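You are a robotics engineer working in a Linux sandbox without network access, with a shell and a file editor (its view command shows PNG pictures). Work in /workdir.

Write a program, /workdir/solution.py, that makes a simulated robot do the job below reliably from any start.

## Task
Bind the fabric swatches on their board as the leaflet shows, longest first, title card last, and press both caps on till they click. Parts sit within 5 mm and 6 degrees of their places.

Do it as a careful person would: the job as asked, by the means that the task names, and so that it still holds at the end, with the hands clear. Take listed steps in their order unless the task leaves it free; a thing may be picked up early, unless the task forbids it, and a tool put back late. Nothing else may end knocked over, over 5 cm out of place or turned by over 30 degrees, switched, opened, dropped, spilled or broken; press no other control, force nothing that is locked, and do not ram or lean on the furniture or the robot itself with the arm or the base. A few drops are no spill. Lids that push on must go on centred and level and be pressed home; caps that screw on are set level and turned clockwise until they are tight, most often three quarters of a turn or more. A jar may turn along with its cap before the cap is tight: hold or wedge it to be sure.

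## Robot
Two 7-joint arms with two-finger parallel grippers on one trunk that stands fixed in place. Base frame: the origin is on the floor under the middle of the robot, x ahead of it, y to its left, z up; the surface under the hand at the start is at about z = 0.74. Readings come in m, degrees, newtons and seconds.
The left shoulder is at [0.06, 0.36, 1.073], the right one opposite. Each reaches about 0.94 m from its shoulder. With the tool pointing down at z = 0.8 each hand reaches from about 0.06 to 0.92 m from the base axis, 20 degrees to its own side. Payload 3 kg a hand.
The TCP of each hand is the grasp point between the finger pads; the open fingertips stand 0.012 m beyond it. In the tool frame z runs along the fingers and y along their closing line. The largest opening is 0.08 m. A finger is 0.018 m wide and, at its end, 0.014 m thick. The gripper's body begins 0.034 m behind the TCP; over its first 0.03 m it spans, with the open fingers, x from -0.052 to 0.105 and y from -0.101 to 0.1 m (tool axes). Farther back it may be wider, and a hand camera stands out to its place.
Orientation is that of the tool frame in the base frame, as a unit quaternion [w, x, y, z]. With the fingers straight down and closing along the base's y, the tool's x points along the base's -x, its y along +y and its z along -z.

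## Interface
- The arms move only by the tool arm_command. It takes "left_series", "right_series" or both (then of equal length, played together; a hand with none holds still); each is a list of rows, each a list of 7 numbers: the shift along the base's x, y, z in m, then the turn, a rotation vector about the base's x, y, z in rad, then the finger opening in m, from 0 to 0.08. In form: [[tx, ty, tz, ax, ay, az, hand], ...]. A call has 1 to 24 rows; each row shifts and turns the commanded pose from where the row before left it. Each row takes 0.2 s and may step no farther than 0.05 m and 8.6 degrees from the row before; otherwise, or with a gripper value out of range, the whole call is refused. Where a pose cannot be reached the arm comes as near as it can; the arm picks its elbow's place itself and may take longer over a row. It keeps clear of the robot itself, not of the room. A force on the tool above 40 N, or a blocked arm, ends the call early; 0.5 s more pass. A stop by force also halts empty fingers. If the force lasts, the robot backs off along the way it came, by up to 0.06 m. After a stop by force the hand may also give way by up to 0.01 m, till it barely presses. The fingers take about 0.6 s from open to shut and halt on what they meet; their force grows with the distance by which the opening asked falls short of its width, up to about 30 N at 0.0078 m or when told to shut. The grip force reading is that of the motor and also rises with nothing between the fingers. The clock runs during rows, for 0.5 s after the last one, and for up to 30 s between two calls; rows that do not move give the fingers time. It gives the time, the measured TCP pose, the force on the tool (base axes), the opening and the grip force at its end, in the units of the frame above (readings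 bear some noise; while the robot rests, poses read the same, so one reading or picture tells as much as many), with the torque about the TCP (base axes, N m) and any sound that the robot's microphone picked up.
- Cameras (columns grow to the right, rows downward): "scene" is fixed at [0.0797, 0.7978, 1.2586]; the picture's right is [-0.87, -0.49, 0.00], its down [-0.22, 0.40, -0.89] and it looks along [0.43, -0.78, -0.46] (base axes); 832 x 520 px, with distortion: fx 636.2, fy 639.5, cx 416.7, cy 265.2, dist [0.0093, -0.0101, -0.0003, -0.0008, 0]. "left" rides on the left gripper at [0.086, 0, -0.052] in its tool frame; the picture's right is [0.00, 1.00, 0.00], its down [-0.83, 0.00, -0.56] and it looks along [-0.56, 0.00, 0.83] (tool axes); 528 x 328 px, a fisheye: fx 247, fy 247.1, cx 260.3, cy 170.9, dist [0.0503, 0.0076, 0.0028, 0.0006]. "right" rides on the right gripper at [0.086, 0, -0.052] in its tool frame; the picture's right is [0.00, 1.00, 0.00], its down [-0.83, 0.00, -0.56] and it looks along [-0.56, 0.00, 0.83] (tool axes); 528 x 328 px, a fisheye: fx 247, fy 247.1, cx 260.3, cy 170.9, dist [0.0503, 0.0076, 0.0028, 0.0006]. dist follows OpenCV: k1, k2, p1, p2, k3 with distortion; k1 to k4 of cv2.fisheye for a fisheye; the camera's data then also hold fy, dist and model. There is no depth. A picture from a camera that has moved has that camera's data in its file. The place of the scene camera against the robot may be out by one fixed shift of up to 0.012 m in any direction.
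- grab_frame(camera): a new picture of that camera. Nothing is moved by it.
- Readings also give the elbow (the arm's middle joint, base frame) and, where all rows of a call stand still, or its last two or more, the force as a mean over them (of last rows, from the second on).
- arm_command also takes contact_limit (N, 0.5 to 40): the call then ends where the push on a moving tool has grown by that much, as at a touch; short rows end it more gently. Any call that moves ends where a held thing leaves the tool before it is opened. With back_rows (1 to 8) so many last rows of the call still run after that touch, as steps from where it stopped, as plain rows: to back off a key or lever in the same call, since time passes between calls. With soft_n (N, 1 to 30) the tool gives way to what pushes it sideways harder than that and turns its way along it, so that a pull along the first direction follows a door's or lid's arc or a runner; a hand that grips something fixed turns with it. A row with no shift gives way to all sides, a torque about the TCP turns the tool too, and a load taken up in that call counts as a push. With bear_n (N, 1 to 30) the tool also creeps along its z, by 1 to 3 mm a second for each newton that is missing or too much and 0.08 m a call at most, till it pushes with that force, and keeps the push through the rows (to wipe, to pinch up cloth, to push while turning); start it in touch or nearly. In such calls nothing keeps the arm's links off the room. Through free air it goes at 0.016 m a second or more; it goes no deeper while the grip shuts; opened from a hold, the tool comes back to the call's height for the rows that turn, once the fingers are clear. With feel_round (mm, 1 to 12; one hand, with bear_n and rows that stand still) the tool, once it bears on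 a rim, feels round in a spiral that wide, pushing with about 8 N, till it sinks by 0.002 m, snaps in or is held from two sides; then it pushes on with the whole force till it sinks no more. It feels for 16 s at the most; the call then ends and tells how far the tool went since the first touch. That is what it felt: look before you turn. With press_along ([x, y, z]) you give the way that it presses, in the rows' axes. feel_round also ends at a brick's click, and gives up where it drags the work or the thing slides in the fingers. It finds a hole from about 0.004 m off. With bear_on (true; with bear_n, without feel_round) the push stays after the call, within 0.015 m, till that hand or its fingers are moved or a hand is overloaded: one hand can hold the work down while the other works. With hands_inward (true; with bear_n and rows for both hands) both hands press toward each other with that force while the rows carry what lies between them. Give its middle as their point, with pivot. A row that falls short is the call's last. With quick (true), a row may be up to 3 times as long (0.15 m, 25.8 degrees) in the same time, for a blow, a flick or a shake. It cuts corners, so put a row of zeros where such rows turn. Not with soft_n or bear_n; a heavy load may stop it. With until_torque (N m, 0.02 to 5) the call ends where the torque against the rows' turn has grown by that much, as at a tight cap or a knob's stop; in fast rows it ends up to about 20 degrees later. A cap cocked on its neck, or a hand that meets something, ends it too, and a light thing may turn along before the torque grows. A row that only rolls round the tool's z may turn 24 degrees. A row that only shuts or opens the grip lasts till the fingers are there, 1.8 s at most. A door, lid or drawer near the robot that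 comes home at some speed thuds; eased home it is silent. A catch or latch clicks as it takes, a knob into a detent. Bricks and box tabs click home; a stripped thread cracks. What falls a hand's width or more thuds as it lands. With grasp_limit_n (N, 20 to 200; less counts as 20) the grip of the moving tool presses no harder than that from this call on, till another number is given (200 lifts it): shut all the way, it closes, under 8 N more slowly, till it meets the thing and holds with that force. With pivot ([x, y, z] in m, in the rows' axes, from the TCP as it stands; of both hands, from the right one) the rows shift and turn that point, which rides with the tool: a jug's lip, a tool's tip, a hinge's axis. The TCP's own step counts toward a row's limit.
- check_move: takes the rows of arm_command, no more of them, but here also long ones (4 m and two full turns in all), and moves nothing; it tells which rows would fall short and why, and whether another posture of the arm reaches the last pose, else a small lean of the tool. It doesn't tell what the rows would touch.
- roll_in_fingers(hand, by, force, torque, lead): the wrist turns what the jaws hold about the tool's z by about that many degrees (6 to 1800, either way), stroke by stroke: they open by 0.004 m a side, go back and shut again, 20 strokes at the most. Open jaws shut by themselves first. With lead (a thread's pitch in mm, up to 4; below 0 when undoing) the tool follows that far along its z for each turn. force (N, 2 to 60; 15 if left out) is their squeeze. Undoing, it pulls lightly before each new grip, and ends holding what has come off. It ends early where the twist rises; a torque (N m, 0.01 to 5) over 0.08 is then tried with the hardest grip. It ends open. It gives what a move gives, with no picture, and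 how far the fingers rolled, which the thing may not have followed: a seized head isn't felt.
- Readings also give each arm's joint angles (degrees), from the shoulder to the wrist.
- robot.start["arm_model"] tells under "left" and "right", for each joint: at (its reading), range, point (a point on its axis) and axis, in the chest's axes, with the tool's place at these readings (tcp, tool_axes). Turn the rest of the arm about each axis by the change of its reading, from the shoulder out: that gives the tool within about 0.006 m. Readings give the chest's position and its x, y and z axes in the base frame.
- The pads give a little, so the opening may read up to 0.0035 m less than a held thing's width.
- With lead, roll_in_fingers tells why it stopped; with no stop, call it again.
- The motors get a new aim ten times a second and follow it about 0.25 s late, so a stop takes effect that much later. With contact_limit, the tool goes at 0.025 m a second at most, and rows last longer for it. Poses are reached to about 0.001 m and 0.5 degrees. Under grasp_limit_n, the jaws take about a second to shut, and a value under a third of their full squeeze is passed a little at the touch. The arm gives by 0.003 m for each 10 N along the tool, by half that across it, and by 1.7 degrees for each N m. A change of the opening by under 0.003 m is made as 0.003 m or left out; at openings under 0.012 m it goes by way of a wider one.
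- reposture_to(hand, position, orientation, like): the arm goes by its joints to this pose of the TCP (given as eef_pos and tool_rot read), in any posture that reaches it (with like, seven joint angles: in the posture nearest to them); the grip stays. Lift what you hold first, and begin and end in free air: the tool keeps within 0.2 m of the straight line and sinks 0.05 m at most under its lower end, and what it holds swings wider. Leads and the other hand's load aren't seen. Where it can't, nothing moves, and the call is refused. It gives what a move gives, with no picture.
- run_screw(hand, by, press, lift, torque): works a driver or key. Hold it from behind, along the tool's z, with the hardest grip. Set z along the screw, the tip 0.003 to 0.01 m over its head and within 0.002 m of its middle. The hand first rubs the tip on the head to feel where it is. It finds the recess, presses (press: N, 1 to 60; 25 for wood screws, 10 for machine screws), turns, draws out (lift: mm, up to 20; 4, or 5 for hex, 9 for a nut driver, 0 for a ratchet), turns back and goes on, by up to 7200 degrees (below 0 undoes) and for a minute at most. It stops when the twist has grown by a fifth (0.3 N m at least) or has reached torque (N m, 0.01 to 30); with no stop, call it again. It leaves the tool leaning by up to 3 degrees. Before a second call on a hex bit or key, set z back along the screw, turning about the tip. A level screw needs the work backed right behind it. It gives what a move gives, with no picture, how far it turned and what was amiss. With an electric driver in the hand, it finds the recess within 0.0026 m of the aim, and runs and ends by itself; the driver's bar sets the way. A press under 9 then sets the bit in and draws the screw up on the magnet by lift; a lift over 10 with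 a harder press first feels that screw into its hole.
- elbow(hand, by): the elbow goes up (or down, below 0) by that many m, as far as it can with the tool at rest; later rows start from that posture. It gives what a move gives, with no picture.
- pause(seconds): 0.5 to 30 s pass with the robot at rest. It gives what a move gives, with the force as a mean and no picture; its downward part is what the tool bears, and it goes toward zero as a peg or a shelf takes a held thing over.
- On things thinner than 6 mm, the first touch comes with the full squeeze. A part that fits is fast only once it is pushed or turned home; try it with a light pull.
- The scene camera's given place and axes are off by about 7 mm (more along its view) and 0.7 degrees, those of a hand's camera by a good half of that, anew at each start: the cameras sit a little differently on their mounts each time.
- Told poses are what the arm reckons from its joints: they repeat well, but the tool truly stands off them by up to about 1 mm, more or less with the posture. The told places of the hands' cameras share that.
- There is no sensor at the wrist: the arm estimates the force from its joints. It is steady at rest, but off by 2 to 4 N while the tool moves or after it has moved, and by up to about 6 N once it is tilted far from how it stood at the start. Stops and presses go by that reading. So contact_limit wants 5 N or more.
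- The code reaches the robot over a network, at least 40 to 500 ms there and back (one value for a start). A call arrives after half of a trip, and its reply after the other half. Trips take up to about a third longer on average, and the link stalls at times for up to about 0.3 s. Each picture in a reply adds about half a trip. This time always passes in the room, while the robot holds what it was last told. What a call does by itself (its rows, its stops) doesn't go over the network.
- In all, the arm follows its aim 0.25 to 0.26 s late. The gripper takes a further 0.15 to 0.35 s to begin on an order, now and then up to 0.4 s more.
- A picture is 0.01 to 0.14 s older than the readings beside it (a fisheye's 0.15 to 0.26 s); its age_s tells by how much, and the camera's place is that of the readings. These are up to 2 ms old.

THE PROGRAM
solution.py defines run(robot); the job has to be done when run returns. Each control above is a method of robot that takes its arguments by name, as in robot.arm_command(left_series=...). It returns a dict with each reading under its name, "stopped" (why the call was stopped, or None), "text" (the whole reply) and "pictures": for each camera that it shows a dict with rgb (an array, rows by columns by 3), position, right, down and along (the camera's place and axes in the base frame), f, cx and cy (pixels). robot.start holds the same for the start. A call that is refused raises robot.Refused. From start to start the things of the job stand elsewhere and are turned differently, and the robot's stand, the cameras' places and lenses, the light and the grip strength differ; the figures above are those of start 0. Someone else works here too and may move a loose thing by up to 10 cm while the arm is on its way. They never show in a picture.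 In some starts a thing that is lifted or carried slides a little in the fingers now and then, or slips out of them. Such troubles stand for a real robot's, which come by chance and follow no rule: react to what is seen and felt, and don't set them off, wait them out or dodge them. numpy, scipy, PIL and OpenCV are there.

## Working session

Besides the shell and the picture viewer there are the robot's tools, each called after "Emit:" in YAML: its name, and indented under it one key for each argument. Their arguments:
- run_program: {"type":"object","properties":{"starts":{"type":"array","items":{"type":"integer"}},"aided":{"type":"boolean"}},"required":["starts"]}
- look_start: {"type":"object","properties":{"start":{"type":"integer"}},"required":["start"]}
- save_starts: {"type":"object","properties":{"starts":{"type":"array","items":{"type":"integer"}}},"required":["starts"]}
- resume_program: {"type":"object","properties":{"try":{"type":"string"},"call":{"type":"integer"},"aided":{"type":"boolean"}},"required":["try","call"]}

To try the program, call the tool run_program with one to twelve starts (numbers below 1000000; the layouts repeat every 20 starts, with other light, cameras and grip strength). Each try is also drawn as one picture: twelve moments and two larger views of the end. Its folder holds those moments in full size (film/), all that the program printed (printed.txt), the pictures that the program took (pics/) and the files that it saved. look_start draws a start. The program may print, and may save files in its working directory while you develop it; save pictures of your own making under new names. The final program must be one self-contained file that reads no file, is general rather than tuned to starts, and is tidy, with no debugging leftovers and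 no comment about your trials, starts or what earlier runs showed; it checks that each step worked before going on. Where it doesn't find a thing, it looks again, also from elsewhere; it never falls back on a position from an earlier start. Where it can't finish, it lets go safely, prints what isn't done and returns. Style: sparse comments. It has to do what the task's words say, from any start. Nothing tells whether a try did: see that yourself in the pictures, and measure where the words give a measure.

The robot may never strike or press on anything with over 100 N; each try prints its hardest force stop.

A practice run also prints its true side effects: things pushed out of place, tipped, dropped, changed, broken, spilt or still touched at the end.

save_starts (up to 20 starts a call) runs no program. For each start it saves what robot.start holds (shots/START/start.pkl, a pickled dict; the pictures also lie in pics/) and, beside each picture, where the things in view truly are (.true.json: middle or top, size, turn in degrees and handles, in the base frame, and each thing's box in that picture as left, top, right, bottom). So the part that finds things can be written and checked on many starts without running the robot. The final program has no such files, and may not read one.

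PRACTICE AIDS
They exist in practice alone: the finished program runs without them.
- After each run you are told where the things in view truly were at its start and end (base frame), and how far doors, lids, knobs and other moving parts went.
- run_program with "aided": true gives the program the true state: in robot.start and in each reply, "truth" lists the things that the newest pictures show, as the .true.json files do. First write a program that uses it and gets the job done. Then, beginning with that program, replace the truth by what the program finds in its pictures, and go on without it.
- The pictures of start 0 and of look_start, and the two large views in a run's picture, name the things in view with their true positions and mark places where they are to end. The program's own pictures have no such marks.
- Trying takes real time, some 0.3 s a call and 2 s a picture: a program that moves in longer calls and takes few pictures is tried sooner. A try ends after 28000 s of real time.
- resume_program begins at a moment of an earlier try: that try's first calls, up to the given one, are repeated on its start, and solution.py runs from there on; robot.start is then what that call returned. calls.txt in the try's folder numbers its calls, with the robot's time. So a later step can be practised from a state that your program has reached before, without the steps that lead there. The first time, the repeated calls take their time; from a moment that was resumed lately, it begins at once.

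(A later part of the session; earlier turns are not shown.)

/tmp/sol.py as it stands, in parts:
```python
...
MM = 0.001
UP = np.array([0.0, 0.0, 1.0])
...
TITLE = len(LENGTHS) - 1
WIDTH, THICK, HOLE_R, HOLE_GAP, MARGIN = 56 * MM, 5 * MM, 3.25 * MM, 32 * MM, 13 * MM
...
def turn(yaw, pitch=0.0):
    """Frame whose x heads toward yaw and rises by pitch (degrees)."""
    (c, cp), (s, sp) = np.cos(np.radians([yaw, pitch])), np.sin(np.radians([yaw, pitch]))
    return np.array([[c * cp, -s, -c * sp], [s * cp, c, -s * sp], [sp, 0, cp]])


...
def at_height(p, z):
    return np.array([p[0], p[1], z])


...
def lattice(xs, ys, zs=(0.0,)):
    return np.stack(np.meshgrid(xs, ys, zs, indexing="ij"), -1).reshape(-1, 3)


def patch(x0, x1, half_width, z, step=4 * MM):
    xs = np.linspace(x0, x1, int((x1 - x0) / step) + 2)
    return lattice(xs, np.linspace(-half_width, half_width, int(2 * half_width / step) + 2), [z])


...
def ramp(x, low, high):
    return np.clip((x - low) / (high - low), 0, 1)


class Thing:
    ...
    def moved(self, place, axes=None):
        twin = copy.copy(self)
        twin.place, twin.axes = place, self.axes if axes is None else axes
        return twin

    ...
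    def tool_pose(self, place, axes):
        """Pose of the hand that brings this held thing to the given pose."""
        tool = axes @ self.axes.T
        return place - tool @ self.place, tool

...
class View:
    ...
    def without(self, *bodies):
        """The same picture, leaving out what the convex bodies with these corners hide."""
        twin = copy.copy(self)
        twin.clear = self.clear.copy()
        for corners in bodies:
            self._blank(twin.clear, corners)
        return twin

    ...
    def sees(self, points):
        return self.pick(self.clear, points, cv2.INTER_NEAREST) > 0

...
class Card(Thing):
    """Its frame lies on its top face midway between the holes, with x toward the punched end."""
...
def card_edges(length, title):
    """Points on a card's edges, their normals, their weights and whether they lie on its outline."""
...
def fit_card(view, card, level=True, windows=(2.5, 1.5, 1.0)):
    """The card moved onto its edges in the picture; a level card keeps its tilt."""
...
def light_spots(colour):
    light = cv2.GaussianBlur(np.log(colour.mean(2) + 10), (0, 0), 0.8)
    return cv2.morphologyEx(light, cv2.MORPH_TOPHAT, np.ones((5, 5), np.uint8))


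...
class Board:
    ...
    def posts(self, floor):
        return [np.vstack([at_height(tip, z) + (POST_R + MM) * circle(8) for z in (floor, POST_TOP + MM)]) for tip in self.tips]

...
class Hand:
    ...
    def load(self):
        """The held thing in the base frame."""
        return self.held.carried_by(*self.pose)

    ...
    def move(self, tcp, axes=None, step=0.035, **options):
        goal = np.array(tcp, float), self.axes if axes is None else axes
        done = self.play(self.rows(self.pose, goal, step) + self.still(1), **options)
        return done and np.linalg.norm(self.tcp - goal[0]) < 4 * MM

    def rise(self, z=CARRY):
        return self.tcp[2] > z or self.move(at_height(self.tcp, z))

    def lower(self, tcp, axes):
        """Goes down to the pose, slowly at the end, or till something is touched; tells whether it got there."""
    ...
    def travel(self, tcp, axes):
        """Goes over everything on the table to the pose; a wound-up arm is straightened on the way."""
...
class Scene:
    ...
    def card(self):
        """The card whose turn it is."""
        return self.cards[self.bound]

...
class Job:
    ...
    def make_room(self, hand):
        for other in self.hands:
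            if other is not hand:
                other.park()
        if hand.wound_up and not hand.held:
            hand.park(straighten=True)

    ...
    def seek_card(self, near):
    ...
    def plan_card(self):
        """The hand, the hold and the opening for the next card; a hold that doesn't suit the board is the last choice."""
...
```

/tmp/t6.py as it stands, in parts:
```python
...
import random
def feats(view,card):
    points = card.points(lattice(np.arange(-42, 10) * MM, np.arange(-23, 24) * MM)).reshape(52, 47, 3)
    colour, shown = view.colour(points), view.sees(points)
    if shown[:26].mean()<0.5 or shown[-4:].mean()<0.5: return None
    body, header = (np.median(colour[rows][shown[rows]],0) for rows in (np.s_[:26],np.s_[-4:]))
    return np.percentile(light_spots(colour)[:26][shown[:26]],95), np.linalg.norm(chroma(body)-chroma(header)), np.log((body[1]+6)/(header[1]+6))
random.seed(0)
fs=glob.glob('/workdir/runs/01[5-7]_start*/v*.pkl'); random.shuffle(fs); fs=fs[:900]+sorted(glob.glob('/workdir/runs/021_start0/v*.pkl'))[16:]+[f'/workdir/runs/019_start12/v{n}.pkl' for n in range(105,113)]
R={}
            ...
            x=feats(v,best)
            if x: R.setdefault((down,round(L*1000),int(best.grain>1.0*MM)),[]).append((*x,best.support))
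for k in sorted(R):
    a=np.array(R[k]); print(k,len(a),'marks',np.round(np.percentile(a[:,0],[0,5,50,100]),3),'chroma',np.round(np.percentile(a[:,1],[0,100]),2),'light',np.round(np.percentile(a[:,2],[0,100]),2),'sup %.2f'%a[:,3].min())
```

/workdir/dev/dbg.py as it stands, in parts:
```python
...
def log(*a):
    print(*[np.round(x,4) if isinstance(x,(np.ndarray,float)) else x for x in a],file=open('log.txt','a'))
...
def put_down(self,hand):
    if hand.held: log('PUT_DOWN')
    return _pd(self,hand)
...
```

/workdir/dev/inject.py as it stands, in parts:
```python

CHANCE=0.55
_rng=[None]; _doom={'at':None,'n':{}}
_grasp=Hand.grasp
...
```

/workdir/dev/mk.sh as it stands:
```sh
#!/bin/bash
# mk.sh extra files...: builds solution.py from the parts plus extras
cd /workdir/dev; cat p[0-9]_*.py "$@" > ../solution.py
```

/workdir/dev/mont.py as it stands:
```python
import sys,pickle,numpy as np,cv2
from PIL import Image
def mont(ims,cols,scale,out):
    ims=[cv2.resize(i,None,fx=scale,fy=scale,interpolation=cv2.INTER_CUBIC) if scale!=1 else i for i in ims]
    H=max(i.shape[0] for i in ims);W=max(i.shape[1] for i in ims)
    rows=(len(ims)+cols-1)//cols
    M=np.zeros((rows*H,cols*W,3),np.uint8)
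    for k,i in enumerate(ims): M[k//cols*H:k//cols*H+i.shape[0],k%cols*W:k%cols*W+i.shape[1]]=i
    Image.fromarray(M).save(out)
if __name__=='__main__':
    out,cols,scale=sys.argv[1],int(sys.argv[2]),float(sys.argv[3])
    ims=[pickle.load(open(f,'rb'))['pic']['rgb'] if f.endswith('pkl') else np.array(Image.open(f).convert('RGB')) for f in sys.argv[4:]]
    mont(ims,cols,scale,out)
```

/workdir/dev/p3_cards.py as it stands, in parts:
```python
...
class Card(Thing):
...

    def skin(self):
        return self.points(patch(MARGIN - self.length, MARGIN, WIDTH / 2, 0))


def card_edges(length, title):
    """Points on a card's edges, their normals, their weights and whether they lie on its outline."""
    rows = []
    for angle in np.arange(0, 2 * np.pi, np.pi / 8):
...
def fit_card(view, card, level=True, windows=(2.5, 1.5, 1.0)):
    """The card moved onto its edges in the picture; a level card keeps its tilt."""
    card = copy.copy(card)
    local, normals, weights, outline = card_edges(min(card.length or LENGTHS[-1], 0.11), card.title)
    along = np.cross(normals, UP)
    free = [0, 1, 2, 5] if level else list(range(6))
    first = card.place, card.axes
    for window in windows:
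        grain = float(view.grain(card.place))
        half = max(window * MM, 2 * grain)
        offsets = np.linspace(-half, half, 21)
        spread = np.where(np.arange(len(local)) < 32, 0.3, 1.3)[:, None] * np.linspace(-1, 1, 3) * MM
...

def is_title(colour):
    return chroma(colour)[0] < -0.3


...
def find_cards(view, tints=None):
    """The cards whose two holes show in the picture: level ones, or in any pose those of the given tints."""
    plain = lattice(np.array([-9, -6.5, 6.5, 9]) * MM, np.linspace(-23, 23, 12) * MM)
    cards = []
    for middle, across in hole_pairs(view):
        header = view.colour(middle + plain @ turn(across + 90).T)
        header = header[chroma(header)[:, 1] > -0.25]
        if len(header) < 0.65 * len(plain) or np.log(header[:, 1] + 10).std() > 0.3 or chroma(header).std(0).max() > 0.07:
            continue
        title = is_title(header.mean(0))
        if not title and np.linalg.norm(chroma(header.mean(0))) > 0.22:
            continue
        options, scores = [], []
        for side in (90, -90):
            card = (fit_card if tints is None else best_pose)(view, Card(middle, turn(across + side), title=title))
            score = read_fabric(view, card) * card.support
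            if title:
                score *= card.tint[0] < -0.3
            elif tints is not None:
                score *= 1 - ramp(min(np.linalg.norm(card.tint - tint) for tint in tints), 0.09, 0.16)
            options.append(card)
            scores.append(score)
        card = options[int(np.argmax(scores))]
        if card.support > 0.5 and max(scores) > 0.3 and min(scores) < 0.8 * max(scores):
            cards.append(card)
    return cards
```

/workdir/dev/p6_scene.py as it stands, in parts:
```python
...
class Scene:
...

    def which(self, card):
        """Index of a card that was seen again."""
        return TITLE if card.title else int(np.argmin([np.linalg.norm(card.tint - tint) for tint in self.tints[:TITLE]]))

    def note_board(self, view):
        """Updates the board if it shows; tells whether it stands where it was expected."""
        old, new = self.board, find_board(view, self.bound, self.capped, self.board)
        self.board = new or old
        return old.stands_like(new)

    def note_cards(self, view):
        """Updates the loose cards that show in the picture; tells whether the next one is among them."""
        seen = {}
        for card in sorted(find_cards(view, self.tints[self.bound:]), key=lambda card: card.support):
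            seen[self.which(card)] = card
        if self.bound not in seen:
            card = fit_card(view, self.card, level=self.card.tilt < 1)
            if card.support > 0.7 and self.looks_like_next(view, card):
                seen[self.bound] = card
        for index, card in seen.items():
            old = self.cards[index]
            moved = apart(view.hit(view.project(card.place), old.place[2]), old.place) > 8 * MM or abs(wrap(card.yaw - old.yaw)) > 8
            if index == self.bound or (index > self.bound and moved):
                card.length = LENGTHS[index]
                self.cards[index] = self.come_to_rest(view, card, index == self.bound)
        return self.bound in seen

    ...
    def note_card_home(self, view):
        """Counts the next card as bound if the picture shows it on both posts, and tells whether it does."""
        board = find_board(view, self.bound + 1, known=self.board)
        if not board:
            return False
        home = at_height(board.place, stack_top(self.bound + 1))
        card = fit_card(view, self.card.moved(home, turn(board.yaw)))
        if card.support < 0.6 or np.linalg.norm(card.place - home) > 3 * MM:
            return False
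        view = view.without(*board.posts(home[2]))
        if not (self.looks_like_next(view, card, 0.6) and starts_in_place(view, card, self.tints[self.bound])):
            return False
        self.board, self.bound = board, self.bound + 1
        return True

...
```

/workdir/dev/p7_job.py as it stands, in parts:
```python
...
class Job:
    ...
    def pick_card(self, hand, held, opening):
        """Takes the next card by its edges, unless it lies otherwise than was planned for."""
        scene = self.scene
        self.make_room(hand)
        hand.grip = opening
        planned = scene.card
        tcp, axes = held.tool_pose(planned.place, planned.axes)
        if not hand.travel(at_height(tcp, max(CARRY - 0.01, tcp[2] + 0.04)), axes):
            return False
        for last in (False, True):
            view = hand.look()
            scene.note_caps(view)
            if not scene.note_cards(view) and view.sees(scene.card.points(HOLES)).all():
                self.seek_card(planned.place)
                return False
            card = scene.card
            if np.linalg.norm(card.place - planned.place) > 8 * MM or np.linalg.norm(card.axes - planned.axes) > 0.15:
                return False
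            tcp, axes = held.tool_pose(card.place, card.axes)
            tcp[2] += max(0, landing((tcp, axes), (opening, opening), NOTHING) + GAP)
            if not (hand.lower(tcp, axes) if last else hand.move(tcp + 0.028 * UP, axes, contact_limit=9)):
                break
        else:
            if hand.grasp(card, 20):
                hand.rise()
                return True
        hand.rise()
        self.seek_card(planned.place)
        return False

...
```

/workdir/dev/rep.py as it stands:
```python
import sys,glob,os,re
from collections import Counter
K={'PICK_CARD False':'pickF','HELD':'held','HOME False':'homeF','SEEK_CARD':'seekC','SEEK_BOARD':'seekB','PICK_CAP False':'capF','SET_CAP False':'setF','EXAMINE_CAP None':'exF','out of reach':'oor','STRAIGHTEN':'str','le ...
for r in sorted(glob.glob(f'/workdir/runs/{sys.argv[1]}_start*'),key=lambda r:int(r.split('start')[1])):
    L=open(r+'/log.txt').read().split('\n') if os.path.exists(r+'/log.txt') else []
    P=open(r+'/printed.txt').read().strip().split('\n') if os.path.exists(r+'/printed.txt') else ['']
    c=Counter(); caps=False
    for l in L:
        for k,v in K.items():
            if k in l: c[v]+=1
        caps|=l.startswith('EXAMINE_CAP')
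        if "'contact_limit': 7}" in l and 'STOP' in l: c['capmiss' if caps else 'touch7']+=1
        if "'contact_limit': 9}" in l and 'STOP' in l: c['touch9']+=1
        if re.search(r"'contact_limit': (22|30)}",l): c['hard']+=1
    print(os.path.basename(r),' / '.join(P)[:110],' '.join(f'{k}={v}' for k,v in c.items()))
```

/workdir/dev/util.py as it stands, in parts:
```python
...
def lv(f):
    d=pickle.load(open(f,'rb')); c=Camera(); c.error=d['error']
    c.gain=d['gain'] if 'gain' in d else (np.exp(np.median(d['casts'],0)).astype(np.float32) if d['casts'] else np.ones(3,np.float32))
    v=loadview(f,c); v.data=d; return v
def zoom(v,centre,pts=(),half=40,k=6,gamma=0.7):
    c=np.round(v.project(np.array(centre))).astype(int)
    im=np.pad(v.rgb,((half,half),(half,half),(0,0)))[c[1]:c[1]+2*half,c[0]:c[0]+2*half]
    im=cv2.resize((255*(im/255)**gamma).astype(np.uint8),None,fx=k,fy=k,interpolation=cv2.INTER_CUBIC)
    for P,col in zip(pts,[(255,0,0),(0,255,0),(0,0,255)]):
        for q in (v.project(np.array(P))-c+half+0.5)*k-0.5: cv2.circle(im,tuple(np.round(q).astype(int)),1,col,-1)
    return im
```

```bash
cd /workdir && python - <<'E'
s=open('/tmp/t6.py').read()
a=s.index('def feats'); b=s.index('random.seed')
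s=s[:a]+'''def feats(view,card):
    points = card.points(lattice(np.arange(-42, -6) * MM, np.arange(-23, 24) * MM)).reshape(36, 47, 3)
    colour, shown = view.colour(points), view.sees(points)
    if shown[:26].mean()<0.5 or shown[-3:].mean()<0.5: return None
    body, header = (np.log(np.median(colour[rows][shown[rows]],0)+6) for rows in (np.s_[22:26],np.s_[-3:]))
    return np.percentile(light_spots(colour)[:26][shown[:26]],95), abs(body-header).max()
'''+s[b:]
s=s.replace("            if x: R.setdefault((down,round(L*1000),int(best.grain>1.0*MM)),[]).append((*x,best.support))","""            if x: R.setdefault((down,L<0.07,'right'),[]).append(x)
            x=feats(v,best.moved(best.place,turn(best.yaw+180)))
            if x and x[0]<0.04: R.setdefault((down,L<0.07,'wrong'),[]).append(x)""")
s=s[:s.index('for k in sorted(R)')]+'''for k in sorted(R):
    a=np.array(R[k]); print(k,len(a),'marks',np.round(np.percentile(a[:,0],[0,5,50,100]),3),'seam',np.round(np.percentile(a[:,1],[0,1,5,50,100]),2))
'''
open('/tmp/t7.py','w').write(s)
E
python /tmp/t7.py
```

```text
(False, False, 'right') 580 marks [0.012 0.118 0.18  0.303] seam [0.08 0.21 0.26 0.47 1.12]
(False, False, 'wrong') 465 marks [0.006 0.009 0.015 0.04 ] seam [0.17 0.34 0.4  0.66 1.36]
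(False, True, 'right') 176 marks [0.044 0.092 0.161 0.255] seam [0.02 0.02 0.03 0.09 0.67]
(False, True, 'wrong') 73 marks [0.008 0.009 0.022 0.038] seam [0.44 0.49 0.52 0.74 1.17]
(True, False, 'right') 6 marks [0.004 0.004 0.006 0.007] seam [0.   0.   0.   0.03 0.05]
(True, False, 'wrong') 6 marks [0.008 0.008 0.01  0.013] seam [0.32 0.32 0.33 0.37 0.64]
(True, True, 'right') 10 marks [0.007 0.008 0.018 0.02 ] seam [0.01 0.01 0.01 0.02 0.09]
(True, True, 'wrong') 8 marks [0.009 0.009 0.011 0.023] seam [0.8  0.8  0.81 0.91 1.07]
```

```bash
cd /workdir/dev && cat > ed.py <<'E'
def sub(f,a,b):
    f='/workdir/dev/'+f; s=open(f).read(); assert s.count(a)==1,(f,a,s.count(a)); open(f,'w').write(s.replace(a,b))
def cut(f,a,b,new):
    f='/workdir/dev/'+f; s=open(f).read(); i=s.index(a); j=s.index(b,i) if b else len(s); open(f,'w').write(s[:i]+new+s[j:])
E
python - <<'E'
from ed import *
sub('p3_cards.py','''def is_title(colour):''','''def shows_back(view, card):
    """Whether the card is bare and keeps its header's colour behind the header; if that is hidden, what was known."""
    points = card.points(lattice(np.arange(-42, -6) * MM, np.arange(-23, 24) * MM)).reshape(36, 47, 3)
    colour, shown = view.colour(points), view.sees(points)
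    body, behind, header = np.s_[:26], np.s_[22:26], np.s_[33:]
    if min(shown[rows].mean() for rows in (body, behind, header)) < 0.5:
        return card.face_down
    seam = np.subtract(*(np.log(np.median(colour[rows][shown[rows]], 0) + 6) for rows in (behind, header)))
    return abs(seam).max() < 0.15 and np.percentile(light_spots(colour)[body][shown[body]], 95) < 0.035


def is_title(colour):''')
sub('p3_cards.py','''            if title:
                score *= card.tint[0] < -0.3
''','''            card.face_down = tints is not None and shows_back(view, card)
            if title:
                score *= card.tint[0] < -0.3
            elif card.face_down:
                score = 0.5 * ramp(card.support, 0.6, 0.8)
''')
sub('p3_cards.py','level ones, or in any pose those of the given tints.','level ones or, in any pose, those of the given tints.')
cut('p6_scene.py','    def which(','    def note_board','''    def which(self, card):
        """Index of a card that was seen again; only one that has been in the hand can lie face down."""
        if card.title:
            return TITLE
        if card.face_down:
            return min(self.bound, TITLE - 1)
        return int(np.argmin([np.linalg.norm(card.tint - tint) for tint in self.tints[:TITLE]]))

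''')
sub('p6_scene.py','key=lambda card: card.support):','key=lambda card: card.support - card.face_down):')
sub('p6_scene.py','''        card = copy.copy(card)
        return read_fabric''','''        back, card = shows_back(view, card), copy.copy(card)
        if back or card.face_down:
            return back and card.face_down
        return read_fabric''')
sub('p6_scene.py','''        view = view.without(*board.posts(home[2]))
''','''        view, card.face_down = view.without(*board.posts(home[2])), False
''')
sub('p7_job.py','''            if np.linalg.norm(card.place - planned.place) > 8 * MM or np.linalg.norm(card.axes - planned.axes) > 0.15:
''','''            if not card.lies_like(planned):
''')
sub('p3_cards.py','''    def skin(self):
        return self.points(patch(MARGIN - self.length, MARGIN, WIDTH / 2, 0))
''','''    def skin(self):
        return self.points(patch(MARGIN - self.length, MARGIN, WIDTH / 2, 0))

    def lies_like(self, other):
        near = np.linalg.norm(self.place - other.place) < 8 * MM and np.linalg.norm(self.axes - other.axes) < 0.15
        return near and self.face_down == other.face_down
''')
E
cat > /tmp/t8.py <<'E'
import sys; sys.path.insert(0,'/workdir/dev')
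from util import *
import random
T=[np.array(t) for t in ((-.2,.17),(.37,.06),(-.11,-.15),(.13,-.57),(.01,.01),(.36,-.45),(.15,.23),(-.42,0))]
random.seed(1)
fs=glob.glob('/workdir/runs/01[5-7]_start*/v*.pkl'); random.shuffle(fs)
n=0
for f in sorted(glob.glob('/workdir/runs/021_start0/v*.pkl'))[19:]+[f'/workdir/runs/019_start12/v{n}.pkl' for n in range(99,109)]+fs[:int(sys.argv[1])]:
    try: v=lv(f)
    except Exception: continue
    if not np.any(v.camera.error) or not v.truth: continue
    C=find_cards(v,T); n+=len(C)
    D=[(np.round(c.place,3).tolist(),round(c.yaw),round(c.tilt),round(c.support,2),c.title,round(c.grain*1000,1)) for c in C if c.face_down]
    if D or '021_' in f or '019_' in f: print(f[-22:],len(C),D)
print(n)
E
cd /workdir; time python /tmp/t8.py 200
```

```text
ns/021_start0/v019.pkl 0 []
ns/021_start0/v020.pkl 2 [([0.4, -0.015, 0.742], -150, 0, 0.88, np.False_, 1.0)]
ns/021_start0/v021.pkl 1 [([0.4, -0.014, 0.744], -150, 0, 0.86, np.False_, 0.8)]
ns/021_start0/v022.pkl 3 [([0.399, -0.019, 0.742], -150, 0, 0.93, np.False_, 1.8)]
ns/021_start0/v023.pkl 1 []
ns/021_start0/v024.pkl 2 [([0.4, -0.018, 0.742], -150, 0, 0.93, np.False_, 1.8)]
ns/021_start0/v025.pkl 0 []
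ns/021_start0/v026.pkl 5 [([0.397, -0.014, 0.742], -150, 0, 0.96, np.False_, 1.3), ([0.563, -0.022, 0.743], -130, 0, 0.97, np.False_, 0.9)]
ns/021_start0/v027.pkl 1 [([0.563, -0.022, 0.744], -130, 0, 0.87, np.False_, 0.7)]
ns/021_start0/v028.pkl 4 []
ns/021_start0/v029.pkl 4 []
ns/021_start0/v030.pkl 3 []
ns/021_start0/v031.pkl 0 []
ns/021_start0/v032.pkl 3 [([0.563, -0.02, 0.743], -131, 0, 0.99, np.False_, 1.6), ([0.397, -0.01, 0.741], -150, 0, 0.99, np.False_, 1.9), ([0.502, -0.257, 0.745], -165, 0, 1.0, np.True_, 0.9)]
ns/021_start0/v033.pkl 2 [([0.397, -0.011, 0.743], -150, 0, 1.0, np.False_, 2.0), ([0.501, -0.257, 0.745], -165, 0, 1.0, np.True_, 0.7)]
s/019_start12/v100.pkl 1 [([0.69, -0.171, 0.744], 82, 12, 1.0, np.True_, 0.9)]
s/019_start12/v101.pkl 1 [([0.692, -0.171, 0.75], 81, 12, 1.0, np.True_, 0.6)]
s/019_start12/v102.pkl 1 [([0.692, -0.172, 0.751], 81, 9, 1.0, np.True_, 0.6)]
s/019_start12/v103.pkl 1 [([0.692, -0.172, 0.751], 81, 9, 1.0, np.True_, 0.5)]
s/019_start12/v104.pkl 0 []
s/019_start12/v105.pkl 1 [([0.564, -0.134, 0.745], 171, 0, 1.0, np.True_, 0.9)]
s/019_start12/v106.pkl 1 [([0.564, -0.134, 0.745], 171, 0, 1.0, np.True_, 0.6)]
s/019_start12/v107.pkl 1 [([0.564, -0.133, 0.744], 171, 0, 1.0, np.True_, 0.6)]
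s/019_start12/v108.pkl 1 [([0.564, -0.133, 0.745], 171, 0, 1.0, np.True_, 0.4)]
ns/015_start7/v100.pkl 1 [([0.839, -0.137, 0.77], 5, 0, 0.73, np.False_, 1.8)]
197
real	0m49.655s
user	0m47.952s
sys	0m1.923s
```

```bash
cd /workdir/dev && python - <<'E'
from ed import *
sub('p3_cards.py','score = 0.5 * ramp(card.support, 0.6, 0.8)','score = 0.5 * ramp(card.support, 0.7, 0.83) * (card.grain < 1.4 * MM)')
E
cat >> inject.py <<'E'
FLIP=0.2
_bind=Job.bind_card
def bind_card(self):
    scene=self.scene; card=scene.card
    if _rng[0] is not None and _rng[0].random()<FLIP*(2 if card.title else 1):
        log('INJECTED FLIP')
        card.face_down=True; self.setbacks=0
        plan=self.plan_card()
        if plan:
            hand,held,opening=plan
            self.make_room(hand); hand.grip=opening
            tcp,axes=held.tool_pose(card.place,card.axes)
            hand.travel(at_height(tcp,0.83),axes); hand.move(tcp+0.028*UP); hand.lower(tcp,axes); _grasp(hand,card,20); hand.rise()
            _doom['at']=None; _doom['n'][card.length]=1
            self.put_down(hand); self.seek_card(hand.released.place)
        else: card.face_down=False
    return _bind(self)
Job.bind_card=bind_card
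E
sed -i 's/^CHANCE=0.55/CHANCE=0.7/' inject.py; ./mk.sh dbg.py inject.py
```

```text
(no output)
```

Emit:
run_program:
  starts: [0,7,23,34]
  aided: true

```text
start 0: the program ran to its end; ended at 1167 s after 539 calls; force stops 0; side effects: none; picture: runs/022_start0/film.png
truly, at the start (base frame, m): swatch board middle [0.463, -0.126, 0.771], turned 93.0 degrees; fabric swatch middle [0.673, -0.177, 0.753], turned -84.0 degrees; fabric swatch middle [0.514, 0.301, 0.753], turned -72.0 degrees; fabric swatch middle [0.568, 0.135, 0.753], turned -72.0 degrees; fabric swatch middle [0.69, -0.35, 0.753], turned -84.0 degrees; fabric swatch middle [0.487, 0.383, 0.753], turned -72.0 degrees; fabric swatch middle [0.664, -0.09, 0.753], turned -84.0 degrees; fabric swatch middle [0.541, 0.218, 0.753], turned -72.0 degrees; title card middle [0.682, -0.263, 0.753], turned -84.0 degrees; brass cap middle [0.696, 0.055, 0.748], turned -76.0 degrees; brass cap middle [0.69, 0.004, 0.748], turned -61.0 degrees; card rest middle [0.528, 0.259, 0.745], turned -72.0 degrees; card rest middle [0.677, -0.22, 0.745], turned -84.0 degrees; swatch leaflet middle [0.869, 0.092, 0.873], turned -91.0 degrees
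truly, at the end (base frame, m): swatch board middle [0.463, -0.126, 0.771], turned 93.0 degrees; fabric swatch middle [0.467, -0.126, 0.754], turned 93.0 degrees; fabric swatch middle [0.459, -0.127, 0.759], turned 93.0 degrees; fabric swatch middle [0.452, -0.126, 0.764], turned 93.0 degrees; fabric swatch middle [0.444, -0.127, 0.769], turned 92.0 degrees; fabric swatch middle [0.803, 0.146, 0.743], turned -41.0 degrees; fabric swatch middle [0.664, -0.09, 0.753], turned -84.0 degrees; fabric swatch middle [0.542, 0.218, 0.753], turned -72.0 degrees; title card middle [0.682, -0.263, 0.753], turned -84.0 degrees; brass cap middle [0.696, 0.055, 0.748], turned -76.0 degrees; brass cap middle [0.69, 0.004, 0.748], turned -61.0 degrees; card rest middle [0.528, 0.259, 0.745], turned -72.0 degrees; card rest middle [0.677, -0.22, 0.745], turned -84.0 degrees; mitten pack middle [0.59, -0.78, 0.748], turned -4.0 degrees; folded bib middle [0.45, -0.78, 0.748], turned 3.0 degrees
Not done: card 5 could not be put on the posts; 4 of 8 cards and 0 of 2 caps are on.

start 7: the program ran to its end; ended at 832 s after 476 calls; force stops 0; side effects: none; picture: runs/022_start7/film.png
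truly, at the start (base frame, m): swatch board middle [0.625, 0.07, 0.771], turned -93.0 degrees; fabric swatch middle [0.656, -0.175, 0.753], turned -80.0 degrees; fabric swatch middle [0.644, 0.35, 0.753], turned -103.0 degrees; fabric swatch middle [0.603, 0.181, 0.753], turned -103.0 degrees; fabric swatch middle [0.686, -0.346, 0.753], turned -80.0 degrees; fabric swatch middle [0.664, 0.435, 0.753], turned -103.0 degrees; fabric swatch middle [0.641, -0.089, 0.753], turned -80.0 degrees; fabric swatch middle [0.624, 0.265, 0.753], turned -103.0 degrees; title card middle [0.671, -0.261, 0.753], turned -80.0 degrees; brass cap middle [0.42, -0.003, 0.748], turned -173.0 degrees; brass cap middle [0.611, 0.001, 0.748], turned 154.0 degrees; card rest middle [0.663, -0.218, 0.745], turned -80.0 degrees; card rest middle [0.634, 0.308, 0.745], turned -103.0 degrees; swatch leaflet middle [0.88, 0.083, 0.873], turned -96.0 degrees
truly, at the end (base frame, m): swatch board middle [0.625, 0.07, 0.771], turned -93.0 degrees; fabric swatch middle [0.622, 0.07, 0.754], turned -93.0 degrees; fabric swatch middle [0.63, 0.07, 0.759], turned -93.0 degrees; fabric swatch middle [0.636, 0.068, 0.764], turned -92.0 degrees; fabric swatch middle [0.644, 0.069, 0.769], turned -93.0 degrees; fabric swatch middle [0.652, 0.069, 0.774], turned -93.0 degrees; fabric swatch middle [0.659, 0.069, 0.779], turned -94.0 degrees; fabric swatch middle [0.667, 0.069, 0.784], turned -94.0 degrees; title card middle [0.674, 0.068, 0.789], turned 86.0 degrees; brass cap middle [0.692, 0.051, 0.8], turned -121.0 degrees; brass cap middle [0.694, 0.083, 0.8], turned 33.0 degrees; card rest middle [0.634, 0.308, 0.745], turned -103.0 degrees; card rest middle [0.663, -0.218, 0.745], turned -80.0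 degrees; mitten pack middle [0.59, -0.73, 0.748], turned -4.0 degrees; folded bib middle [0.45, -0.73, 0.748], turned 3.0 degrees; teal mailer left inner wall middle [0.488, -0.836, 0.741], turned to 0.0 degrees (shut 90.0, open 0.0)
truly, parts that move: teal mailer left inner wall turns from 90 (shut) to 0 (open) degrees: 0 at the start, 0 to 0 on the way, 0 at the end
Done: all cards are bound and both caps are on.

start 23: the program ran to its end; ended at 1107 s after 633 calls; force stops 0; side effects: none; picture: runs/022_start23/film.png
truly, at the start (base frame, m): swatch board middle [0.624, -0.007, 0.771], turned -76.0 degrees; fabric swatch middle [0.636, -0.214, 0.753], turned -89.0 degrees; fabric swatch middle [0.605, 0.275, 0.753], turned -96.0 degrees; fabric swatch middle [0.586, 0.102, 0.753], turned -96.0 degrees; fabric swatch middle [0.64, -0.388, 0.753], turned -89.0 degrees; fabric swatch middle [0.614, 0.362, 0.753], turned -96.0 degrees; fabric swatch middle [0.634, -0.127, 0.753], turned -89.0 degrees; fabric swatch middle [0.595, 0.189, 0.753], turned -96.0 degrees; title card middle [0.638, -0.301, 0.753], turned -89.0 degrees; brass cap middle [0.436, 0.235, 0.748], turned -121.0 degrees; brass cap middle [0.494, -0.28, 0.748], turned 31.0 degrees; card rest middle [0.637, -0.258, 0.745], turned -89.0 degrees; card rest middle [0.6, 0.232, 0.745], turned -96.0 degrees; swatch leaflet middle [0.861, -0.111, 0.873], turned -96.0 degrees
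truly, at the end (base frame, m): swatch board middle [0.627, -0.006, 0.771], turned -76.0 degrees; fabric swatch middle [0.623, -0.007, 0.754], turned -76.0 degrees; fabric swatch middle [0.631, -0.005, 0.759], turned -76.0 degrees; fabric swatch middle [0.638, -0.003, 0.764], turned -77.0 degrees; fabric swatch middle [0.645, -0.001, 0.769], turned -76.0 degrees; fabric swatch middle [0.652, 0.001, 0.774], turned -76.0 degrees; fabric swatch middle [0.659, 0.002, 0.779], turned -76.0 degrees; fabric swatch middle [0.667, 0.004, 0.784], turned -76.0 degrees; title card middle [0.675, 0.006, 0.789], turned -76.0 degrees; brass cap middle [0.696, -0.005, 0.8], turned 105.0 degrees; brass cap middle [0.688, 0.026, 0.8], turned 110.0 degrees; card rest middle [0.637, -0.257, 0.745], turned -89.0 degrees; card rest middle [0.599, 0.222, 0.745], turned -96.0 degrees; mitten pack middle [0.59, -0.78, 0.748], turned -4.0 degrees; folded bib middle [0.45, -0.78, 0.748], turned 3.0 degrees; swatch leaflet middle [0.861, -0.111, 0.873], turned -96.0 degrees
Done: all cards are bound and both caps are on.

start 34: the program ran to its end; ended at 1122 s after 663 calls; force stops 0; side effects: none; picture: runs/022_start34/film.png
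truly, at the start (base frame, m): swatch board middle [0.591, 0.006, 0.771], turned -74.0 degrees; fabric swatch middle [0.675, -0.202, 0.753], turned -90.0 degrees; fabric swatch middle [0.675, 0.309, 0.753], turned -90.0 degrees; fabric swatch middle [0.676, 0.135, 0.753], turned -90.0 degrees; fabric swatch middle [0.675, -0.376, 0.753], turned -90.0 degrees; fabric swatch middle [0.675, 0.396, 0.753], turned -90.0 degrees; fabric swatch middle [0.675, -0.115, 0.753], turned -90.0 degrees; fabric swatch middle [0.676, 0.222, 0.753], turned -90.0 degrees; title card middle [0.675, -0.289, 0.753], turned -90.0 degrees; brass cap middle [0.557, 0.192, 0.748], turned -175.0 degrees; brass cap middle [0.495, -0.421, 0.748], turned -3.0 degrees; card rest middle [0.676, 0.266, 0.745], turned -90.0 degrees; swatch leaflet middle [0.93, 0.011, 0.873], turned -102.0 degrees; card rest middle [0.675, -0.246, 0.745], turned -90.0 degrees
truly, at the end (base frame, m): swatch board middle [0.591, 0.004, 0.771], turned -74.0 degrees; fabric swatch middle [0.589, 0.002, 0.754], turned -73.0 degrees; fabric swatch middle [0.595, 0.006, 0.759], turned -74.0 degrees; fabric swatch middle [0.602, 0.008, 0.764], turned -74.0 degrees; fabric swatch middle [0.61, 0.01, 0.769], turned -74.0 degrees; fabric swatch middle [0.617, 0.012, 0.774], turned -74.0 degrees; fabric swatch middle [0.624, 0.014, 0.779], turned -74.0 degrees; fabric swatch middle [0.631, 0.016, 0.784], turned -74.0 degrees; title card middle [0.638, 0.018, 0.789], turned -74.0 degrees; brass cap middle [0.652, 0.038, 0.8], turned -35.0 degrees; brass cap middle [0.661, 0.008, 0.8], turned 52.0 degrees; card rest middle [0.676, 0.266, 0.745], turned -90.0 degrees; card rest middle [0.675, -0.246, 0.745], turned -90.0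 degrees; mitten pack middle [0.64, -0.78, 0.748], turned -4.0 degrees; folded bib middle [0.5, -0.78, 0.748], turned 3.0 degrees
Done: all cards are bound and both caps are on.
```

```bash
cd /workdir && cat >> dev/rep.py <<'E'
    import pickle,numpy as np
    last={}; first={}
    fs=sorted(glob.glob(r+'/v*.pkl'))
    for f in fs[:16]+fs[16:][-25:]:
        T=pickle.load(open(f,'rb'))['truth'] or []
        for t in T:
            k=(t['name'],round(t['size'][1],3),t['centre'][1]>0 if 'rest' in t['name'] else 0)
            if 'cap' in t['name']: continue
            first.setdefault(k,t); last[k]=t
        caps=[t for t in T if 'cap' in t['name']]
    B=[t for k,t in last.items() if 'board' in k[0]]
    if not B: continue
    B=B[0]; a=np.radians(B['yaw']+90); ax=np.array([np.cos(a),np.sin(a)]); ay=np.array([-ax[1],ax[0]])
    bad=[]
    for k,t in last.items():
        if k[0] in('fabric swatch','title card'):
            i=round((0.168-k[1])/0.015); d=np.array(t['centre'][:2])-B['centre'][:2]
            e=(d@ax-(0.0675+0.013-k[1]/2),d@ay,t['centre'][2]-(0.7545+0.005*i)); dy=(t['yaw']-B['yaw']+90)%180-90
            if max(map(abs,e))>0.003 or abs(dy)>3 or t['tilt']>3: bad.append((i,np.round(np.array(e)*1000).tolist(),dy,t['tilt']))
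        elif 'board' not in k[0]:
            d=np.linalg.norm(np.subtract(t['centre'],first[k]['centre']))
            if d>0.005: bad.append((k[0],round(d,3),t['yaw']-first[k]['yaw']))
    print('     END',bad or 'cards ok','caps',[(t['centre'][2],t['tilt']) for t in caps],'board moved %.0f'%(1000*np.linalg.norm(np.subtract(B['centre'],[t for k,t in first.items() if 'board' in k[0]][0]['centre']))))
E
python dev/rep.py 022; python dev/rep.py 019 | grep END;  python dev/rep.py 017 | grep END; grep -n -E "INJECTED|PLAN_CARD|SHOVE|SEEK_CARD|PUT_DOWN" runs/022_start0/log.txt | cut -c1-190 | sed -n 1,46p
```

```text
022_start0 Not done: card 5 could not be put on the posts; 4 of 8 cards and 0 of 2 caps are on. slip=3 homeF=34 seekC=31 inj=4 put=3 str=3 oor=2 held=1 pickF=1 shove=23 touch9=15
     END [(4, [-380.0, -254.0, -31.0], 46.0, 180), (5, [-237.0, -25.0, -26.0], 3.0, 0), (6, [-138.0, -339.0, -31.0], 15.0, 0), (7, [-261.0, 148.0, -36.0], 3.0, 0), ('swatch leaflet', np.float64(0.087), 1.0)] caps [(0.748, 0), (0.748, 0)] board moved 0
022_start7 Done: all cards are bound and both caps are on. inj=11 homeF=15 seekC=9 put=2 str=1 oor=1 pickF=3 held=1 slip=1 setF=3
     END [(2, [-109.0, -118.0, -22.0], 11.0, 0), (3, [-233.0, 236.0, -16.0], 3.0, 0), (4, [-74.0, -426.0, -21.0], 10.0, 0), (5, [-236.0, -25.0, -26.0], 3.0, 0), (6, [-120.0, -255.0, -31.0], 10.0, 0), (7, [-260.0, 148.0, -36.0], 3.0, 0), ('card rest', np.float64(0.083), -4.0)] caps [(0.748, 0), (0.748, 0)] board moved 1
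     END [(1, [-16.0, 1.0, -0.0], 0.0, 0)] caps [(0.8, 0), (0.8, 0)] board moved 3
     END cards ok caps [(0.8, 0), (0.8, 0)] board moved 5
52:PLAN_CARD 0 right pos [-35.0, 0.0, 2.0] lean 20.0 roll 0.0 yaw 0.0 op 0.072 at [742.5, -170.4, 756.0] yaw 6 pitch 0 roll 0 sup 0.00 | err [-1.1, -0.8, 0.5] true tilt 0
71:SEEK_CARD at [746.8, -175.1, 756.0] yaw 4 pitch 0 roll 0 sup 0.99 | err [-1.0, -1.1, 0.5] true tilt 0
72:PLAN_CARD 0 right pos [-35.0, -0.0, 2.0] lean 20.0 roll 0.0 yaw 0.0 op 0.072 at [746.8, -175.1, 756.0] yaw 4 pitch 0 roll 0 sup 0.99 | err [-1.0, -1.1, 0.5] true tilt 0
91:SEEK_CARD at [751.9, -176.1, 756.0] yaw 4 pitch 0 roll 0 sup 1.00 | err [-0.9, -1.6, 0.5] true tilt 0
92:PLAN_CARD 0 right pos [-35.0, 0.0, 2.0] lean 20.0 roll 0.0 yaw -0.0 op 0.072 at [751.9, -176.1, 756.0] yaw 4 pitch 0 roll 0 sup 1.00 | err [-0.9, -1.6, 0.5] true tilt 0
126:SEEK_CARD at [406.6, -130.9, 803.7] yaw -178 pitch 16 roll -0 sup 1.00 | err [0.1, -1.2, 1.6] true tilt 18
127:PLAN_CARD 0 right pos [-42.0, 0.0, 2.0] lean 27.0 roll -0.0 yaw 0.0 op 0.072 at [406.6, -130.9, 803.7] yaw -178 pitch 16 roll -0 sup 1.00 | err [0.1, -1.2, 1.6] true tilt 18
163:PLAN_CARD 1 left pos [-35.0, 0.0, 2.0] lean 4.0 roll 0.0 yaw 0.0 op 0.072 at [574.9, 319.8, 756.0] yaw 18 pitch 0 roll 0 sup 0.00 | err [0.5, -1.0, 0.5] true tilt 0
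175:INJECTED DROP
187:SEEK_CARD at [534.7, 214.1, 761.0] yaw 64 pitch 0 roll 0 sup 0.97 | err [0.8, -0.9, 0.5] true tilt 0
188:PLAN_CARD 1 left pos [-29.0, 0.0, 5.2] lean 20.0 roll 0.0 yaw 0.0 op 0.063 at [534.7, 214.1, 761.0] yaw 64 pitch 0 roll 0 sup 0.97 | err [0.8, -0.9, 0.5] true tilt 0
224:INJECTED FLIP
225:PLAN_CARD 2 left pos [-35.0, -0.0, 2.0] lean 47.0 roll 0.0 yaw 0.0 op 0.072 DOWN at [621.4, 151.5, 756.0] yaw 18 pitch 0 roll 0 sup 0.00 | err [0.2, -0.9, 0.5] true tilt 0
231:PUT_DOWN
246:SEEK_CARD DOWN at [400.0, -15.7, 745.0] yaw -150 pitch 0 roll 0 sup 0.87 | err [-0.6, -1.6, 0.5] true tilt 180
247:PLAN_CARD 2 right pos [-58.0, 0.0, 10.9] lean 47.0 roll 0.0 yaw 0.0 op 0.072 DOWN at [400.0, -15.7, 745.0] yaw -150 pitch 0 roll 0 sup 0.87 | err [-0.6, -1.6, 0.5] true tilt 180
259:PUT_DOWN
271:SEEK_CARD at [467.4, -12.5, 745.0] yaw -170 pitch 0 roll 0 sup 1.00 | err [-0.5, -1.7, 0.5] true tilt 0
272:PLAN_CARD 2 right pos [-49.0, 0.0, 8.7] lean 4.0 roll 0.0 yaw -0.0 op 0.072 at [467.4, -12.5, 745.0] yaw -170 pitch 0 roll 0 sup 1.00 | err [-0.5, -1.7, 0.5] true tilt 0
308:PLAN_CARD 3 right pos [-29.0, 0.0, 2.0] lean 20.0 roll 0.0 yaw -0.0 op 0.072 at [738.0, -346.3, 756.0] yaw 6 pitch 0 roll 0 sup 0.00 | err [-0.2, -1.2, 0.5] true tilt 0
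319:INJECTED DROP
331:SEEK_CARD at [645.2, -300.7, 759.5] yaw -53 pitch 5 roll 8 sup 1.00 | err [-0.4, -1.0, 0.0] true tilt 10
332:PLAN_CARD 3 right pos [-48.5, 0.9, 8.0] lean 4.0 roll 0.0 yaw 0.0 op 0.072 at [645.2, -300.7, 759.5] yaw -53 pitch 5 roll 8 sup 1.00 | err [-0.4, -1.0, 0.0] true tilt 10
363:INJECTED FLIP
364:PLAN_CARD 4 left pos [-15.0, 0.0, 2.0] lean 47.0 roll 0.0 yaw 0.0 op 0.072 DOWN at [526.3, 396.2, 756.0] yaw 18 pitch 0 roll 0 sup 0.00 | err [0.4, 0.5, 0.5] true tilt 0
371:PUT_DOWN
386:SEEK_CARD DOWN at [460.7, -13.1, 745.0] yaw -150 pitch 0 roll 0 sup 0.87 | err [-0.6, -0.9, 0.5] true tilt 180
387:PLAN_CARD 4 right pos [-42.0, -0.0, 10.9] lean 47.0 roll 0.0 yaw -0.0 op 0.072 DOWN at [460.7, -13.1, 745.0] yaw -150 pitch 0 roll 0 sup 0.87 | err [-0.6, -0.9, 0.5] true tilt 180
391:PLAN_CARD 4 None DOWN at [460.2, -13.1, 744.2] yaw -150 pitch 6 roll 3 sup 0.97 | err [-1.6, -1.1, -4.8] true tilt 180
399:SHOVE [0.4936 0.0062 0.7442]
407:SEEK_CARD DOWN at [486.7, 1.3, 743.4] yaw -150 pitch 8 roll -3 sup 0.95 | err [-0.4, -0.8, -6.9] true tilt 180
408:PLAN_CARD 4 None DOWN at [486.7, 1.3, 743.4] yaw -150 pitch 8 roll -3 sup 0.95 | err [-0.4, -0.8, -6.9] true tilt 180
416:SHOVE [0.5197 0.0194 0.7434]
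425:SEEK_CARD DOWN at [512.7, 16.2, 743.3] yaw -150 pitch 6 roll -1 sup 0.91 | err [-0.1, -0.7, -5.4] true tilt 180
426:PLAN_CARD 4 None DOWN at [512.7, 16.2, 743.3] yaw -150 pitch 6 roll -1 sup 0.91 | err [-0.1, -0.7, -5.4] true tilt 180
434:SHOVE [0.5458 0.0345 0.7433]
443:SEEK_CARD DOWN at [538.8, 31.4, 743.2] yaw -150 pitch 5 roll 1 sup 0.92 | err [-0.0, -1.3, -5.0] true tilt 180
444:PLAN_CARD 4 None DOWN at [538.8, 31.4, 743.2] yaw -150 pitch 5 roll 1 sup 0.92 | err [-0.0, -1.3, -5.0] true tilt 180
451:SHOVE [0.6245 0.0805 0.7432]
459:SEEK_CARD DOWN at [617.8, 76.1, 744.2] yaw -150 pitch 6 roll 2 sup 0.91 | err [-0.2, -0.4, -4.3] true tilt 180
460:PLAN_CARD 4 None DOWN at [617.8, 76.1, 744.2] yaw -150 pitch 6 roll 2 sup 0.91 | err [-0.2, -0.4, -4.3] true tilt 180
467:SHOVE [0.6514 0.0957 0.7442]
475:SEEK_CARD DOWN at [644.0, 91.8, 743.7] yaw -150 pitch 7 roll 0 sup 0.93 | err [-0.1, -0.8, -5.5] true tilt 180
476:PLAN_CARD 4 None DOWN at [644.0, 91.8, 743.7] yaw -150 pitch 7 roll 0 sup 0.93 | err [-0.1, -0.8, -5.5] true tilt 180
483:SHOVE [0.6774 0.1111 0.7437]
491:SEEK_CARD DOWN at [670.6, 106.8, 743.5] yaw -150 pitch 6 roll -2 sup 0.91 | err [0.6, -0.7, -5.1] true tilt 180Traceback (most recent call last):
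  File "/workdir/dev/rep.py", line 22, in <module>
    k=(t['name'],round(t['size'][1],3),t['centre'][1]>0 if 'rest' in t['name'] else 0)
                       ~^^^^^^^^
KeyError: 'size'
Traceback (most recent call last):
  File "/workdir/dev/rep.py", line 22, in <module>
    k=(t['name'],round(t['size'][1],3),t['centre'][1]>0 if 'rest' in t['name'] else 0)
                       ~^^^^^^^^
KeyError: 'size'
Traceback (most recent call last):
  File "/workdir/dev/rep.py", line 22, in <module>
    k=(t['name'],round(t['size'][1],3),t['centre'][1]>0 if 'rest' in t['name'] else 0)
                       ~^^^^^^^^
KeyError: 'size'
```

```bash
cd /workdir && python - <<'E'
s=open('dev/rep.py').read()
s=s.replace("        for t in T:\n","        T=[t for t in T if 'size' in t]\n        for t in T:\n")
open('dev/rep.py','w').write(s)
E
python dev/rep.py 022;  python dev/rep.py 019 | grep END;  python dev/rep.py 017 | grep END; sed -n '388,390p;404,406p' runs/022_start0/log.txt | grep look; cat > /tmp/z.py <<'E'
import sys; sys.path.insert(0,'/workdir/dev')
from util import *
ims=[]
for f,p in (('022_start0/v075',[.4607,-.0131,.745]),('022_start0/v074',[.4607,-.0131,.745])):
    v=lv(f'/workdir/runs/{f}.pkl'); c=fit_card(v,Card(np.array(p),turn(-150),0.108))
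    ims.append(zoom(v,c.points([-0.04,0,0]),[c.points(card_edges(0.108,False)[0])],half=110,k=4))
mont(ims,2,1,'/tmp/m.png')
E
grep -n "look" runs/022_start0/log.txt | awk -F: '$1>380 && $1<395'
```

```text
022_start0 Not done: card 5 could not be put on the posts; 4 of 8 cards and 0 of 2 caps are on. slip=3 homeF=34 seekC=31 inj=4 put=3 str=3 oor=2 held=1 pickF=1 shove=23 touch9=15
     END [(4, [-380.0, -254.0, -31.0], 46.0, 180), (5, [-237.0, -25.0, -26.0], 3.0, 0), (6, [-138.0, -339.0, -31.0], 15.0, 0), (7, [-261.0, 148.0, -36.0], 3.0, 0), ('swatch leaflet', np.float64(0.087), 1.0)] caps [(0.748, 0), (0.748, 0)] board moved 0
022_start7 Done: all cards are bound and both caps are on. inj=11 homeF=15 seekC=9 put=2 str=1 oor=1 pickF=3 held=1 slip=1 setF=3
     END [(7, [0.0, 1.0, -0.0], -1.0, 180)] caps [(0.8, 0), (0.8, 0)] board moved 0
022_start23 Done: all cards are bound and both caps are on. inj=5 homeF=7 seekC=3 pickF=2 setF=2 shove=5 put=5 str=1 capF=6
     END [('card rest', np.float64(0.01), 0.0)] caps [(0.8, 0), (0.8, 0)] board moved 3
022_start34 Done: all cards are bound and both caps are on. inj=8 homeF=23 seekC=16 put=7 pickF=6 held=3 shove=4 str=2 touch7=1 setF=1 slip=1 capmiss=2
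     END cards ok caps [(0.8, 0), (0.8, 0)] board moved 2
     END [(2, [-109.0, -118.0, -22.0], 11.0, 0), (3, [-233.0, 236.0, -16.0], 3.0, 0), (4, [-74.0, -426.0, -21.0], 10.0, 0), (5, [-236.0, -25.0, -26.0], 3.0, 0), (6, [-120.0, -255.0, -31.0], 10.0, 0), (7, [-260.0, 148.0, -36.0], 3.0, 0), ('card rest', np.float64(0.083), -4.0)] caps [(0.748, 0), (0.748, 0)] board moved 1
     END cards ok caps [(0.8, 0), (0.8, 0)] board moved 1
     END [(2, [-45.0, 64.0, -22.0], 0.0, 0), (3, [160.0, -411.0, -16.0], 21.0, 0), (4, [-20.0, 369.0, -21.0], -3.0, 0), (5, [52.0, -168.0, -26.0], 21.0, 0), (6, [-40.0, 195.0, -31.0], -2.0, 0), (7, [99.0, -331.0, -36.0], 21.0, 0), ('card rest', np.float64(0.021), 0.0)] caps [(0.748, 0), (0.748, 0)] board moved 42
     END [(7, [0.0, 1.0, -0.0], 1.0, 180)] caps [(0.8, 0), (0.8, 0)] board moved 2
     END [(1, [-16.0, 1.0, -0.0], 0.0, 0)] caps [(0.8, 0), (0.8, 0)] board moved 3
     END cards ok caps [(0.8, 0), (0.8, 0)] board moved 5
     END cards ok caps [(0.8, 0), (0.8, 0)] board moved 2
     END cards ok caps [(0.8, 0), (0.8, 0)] board moved 1
     END cards ok caps [(0.8, 0), (0.8, 0)] board moved 4
     END cards ok caps [(0.8, 0), (0.8, 0)] board moved 91
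  look v084.pkl
  look v086.pkl
385:  look v083.pkl
389:  look v084.pkl
```

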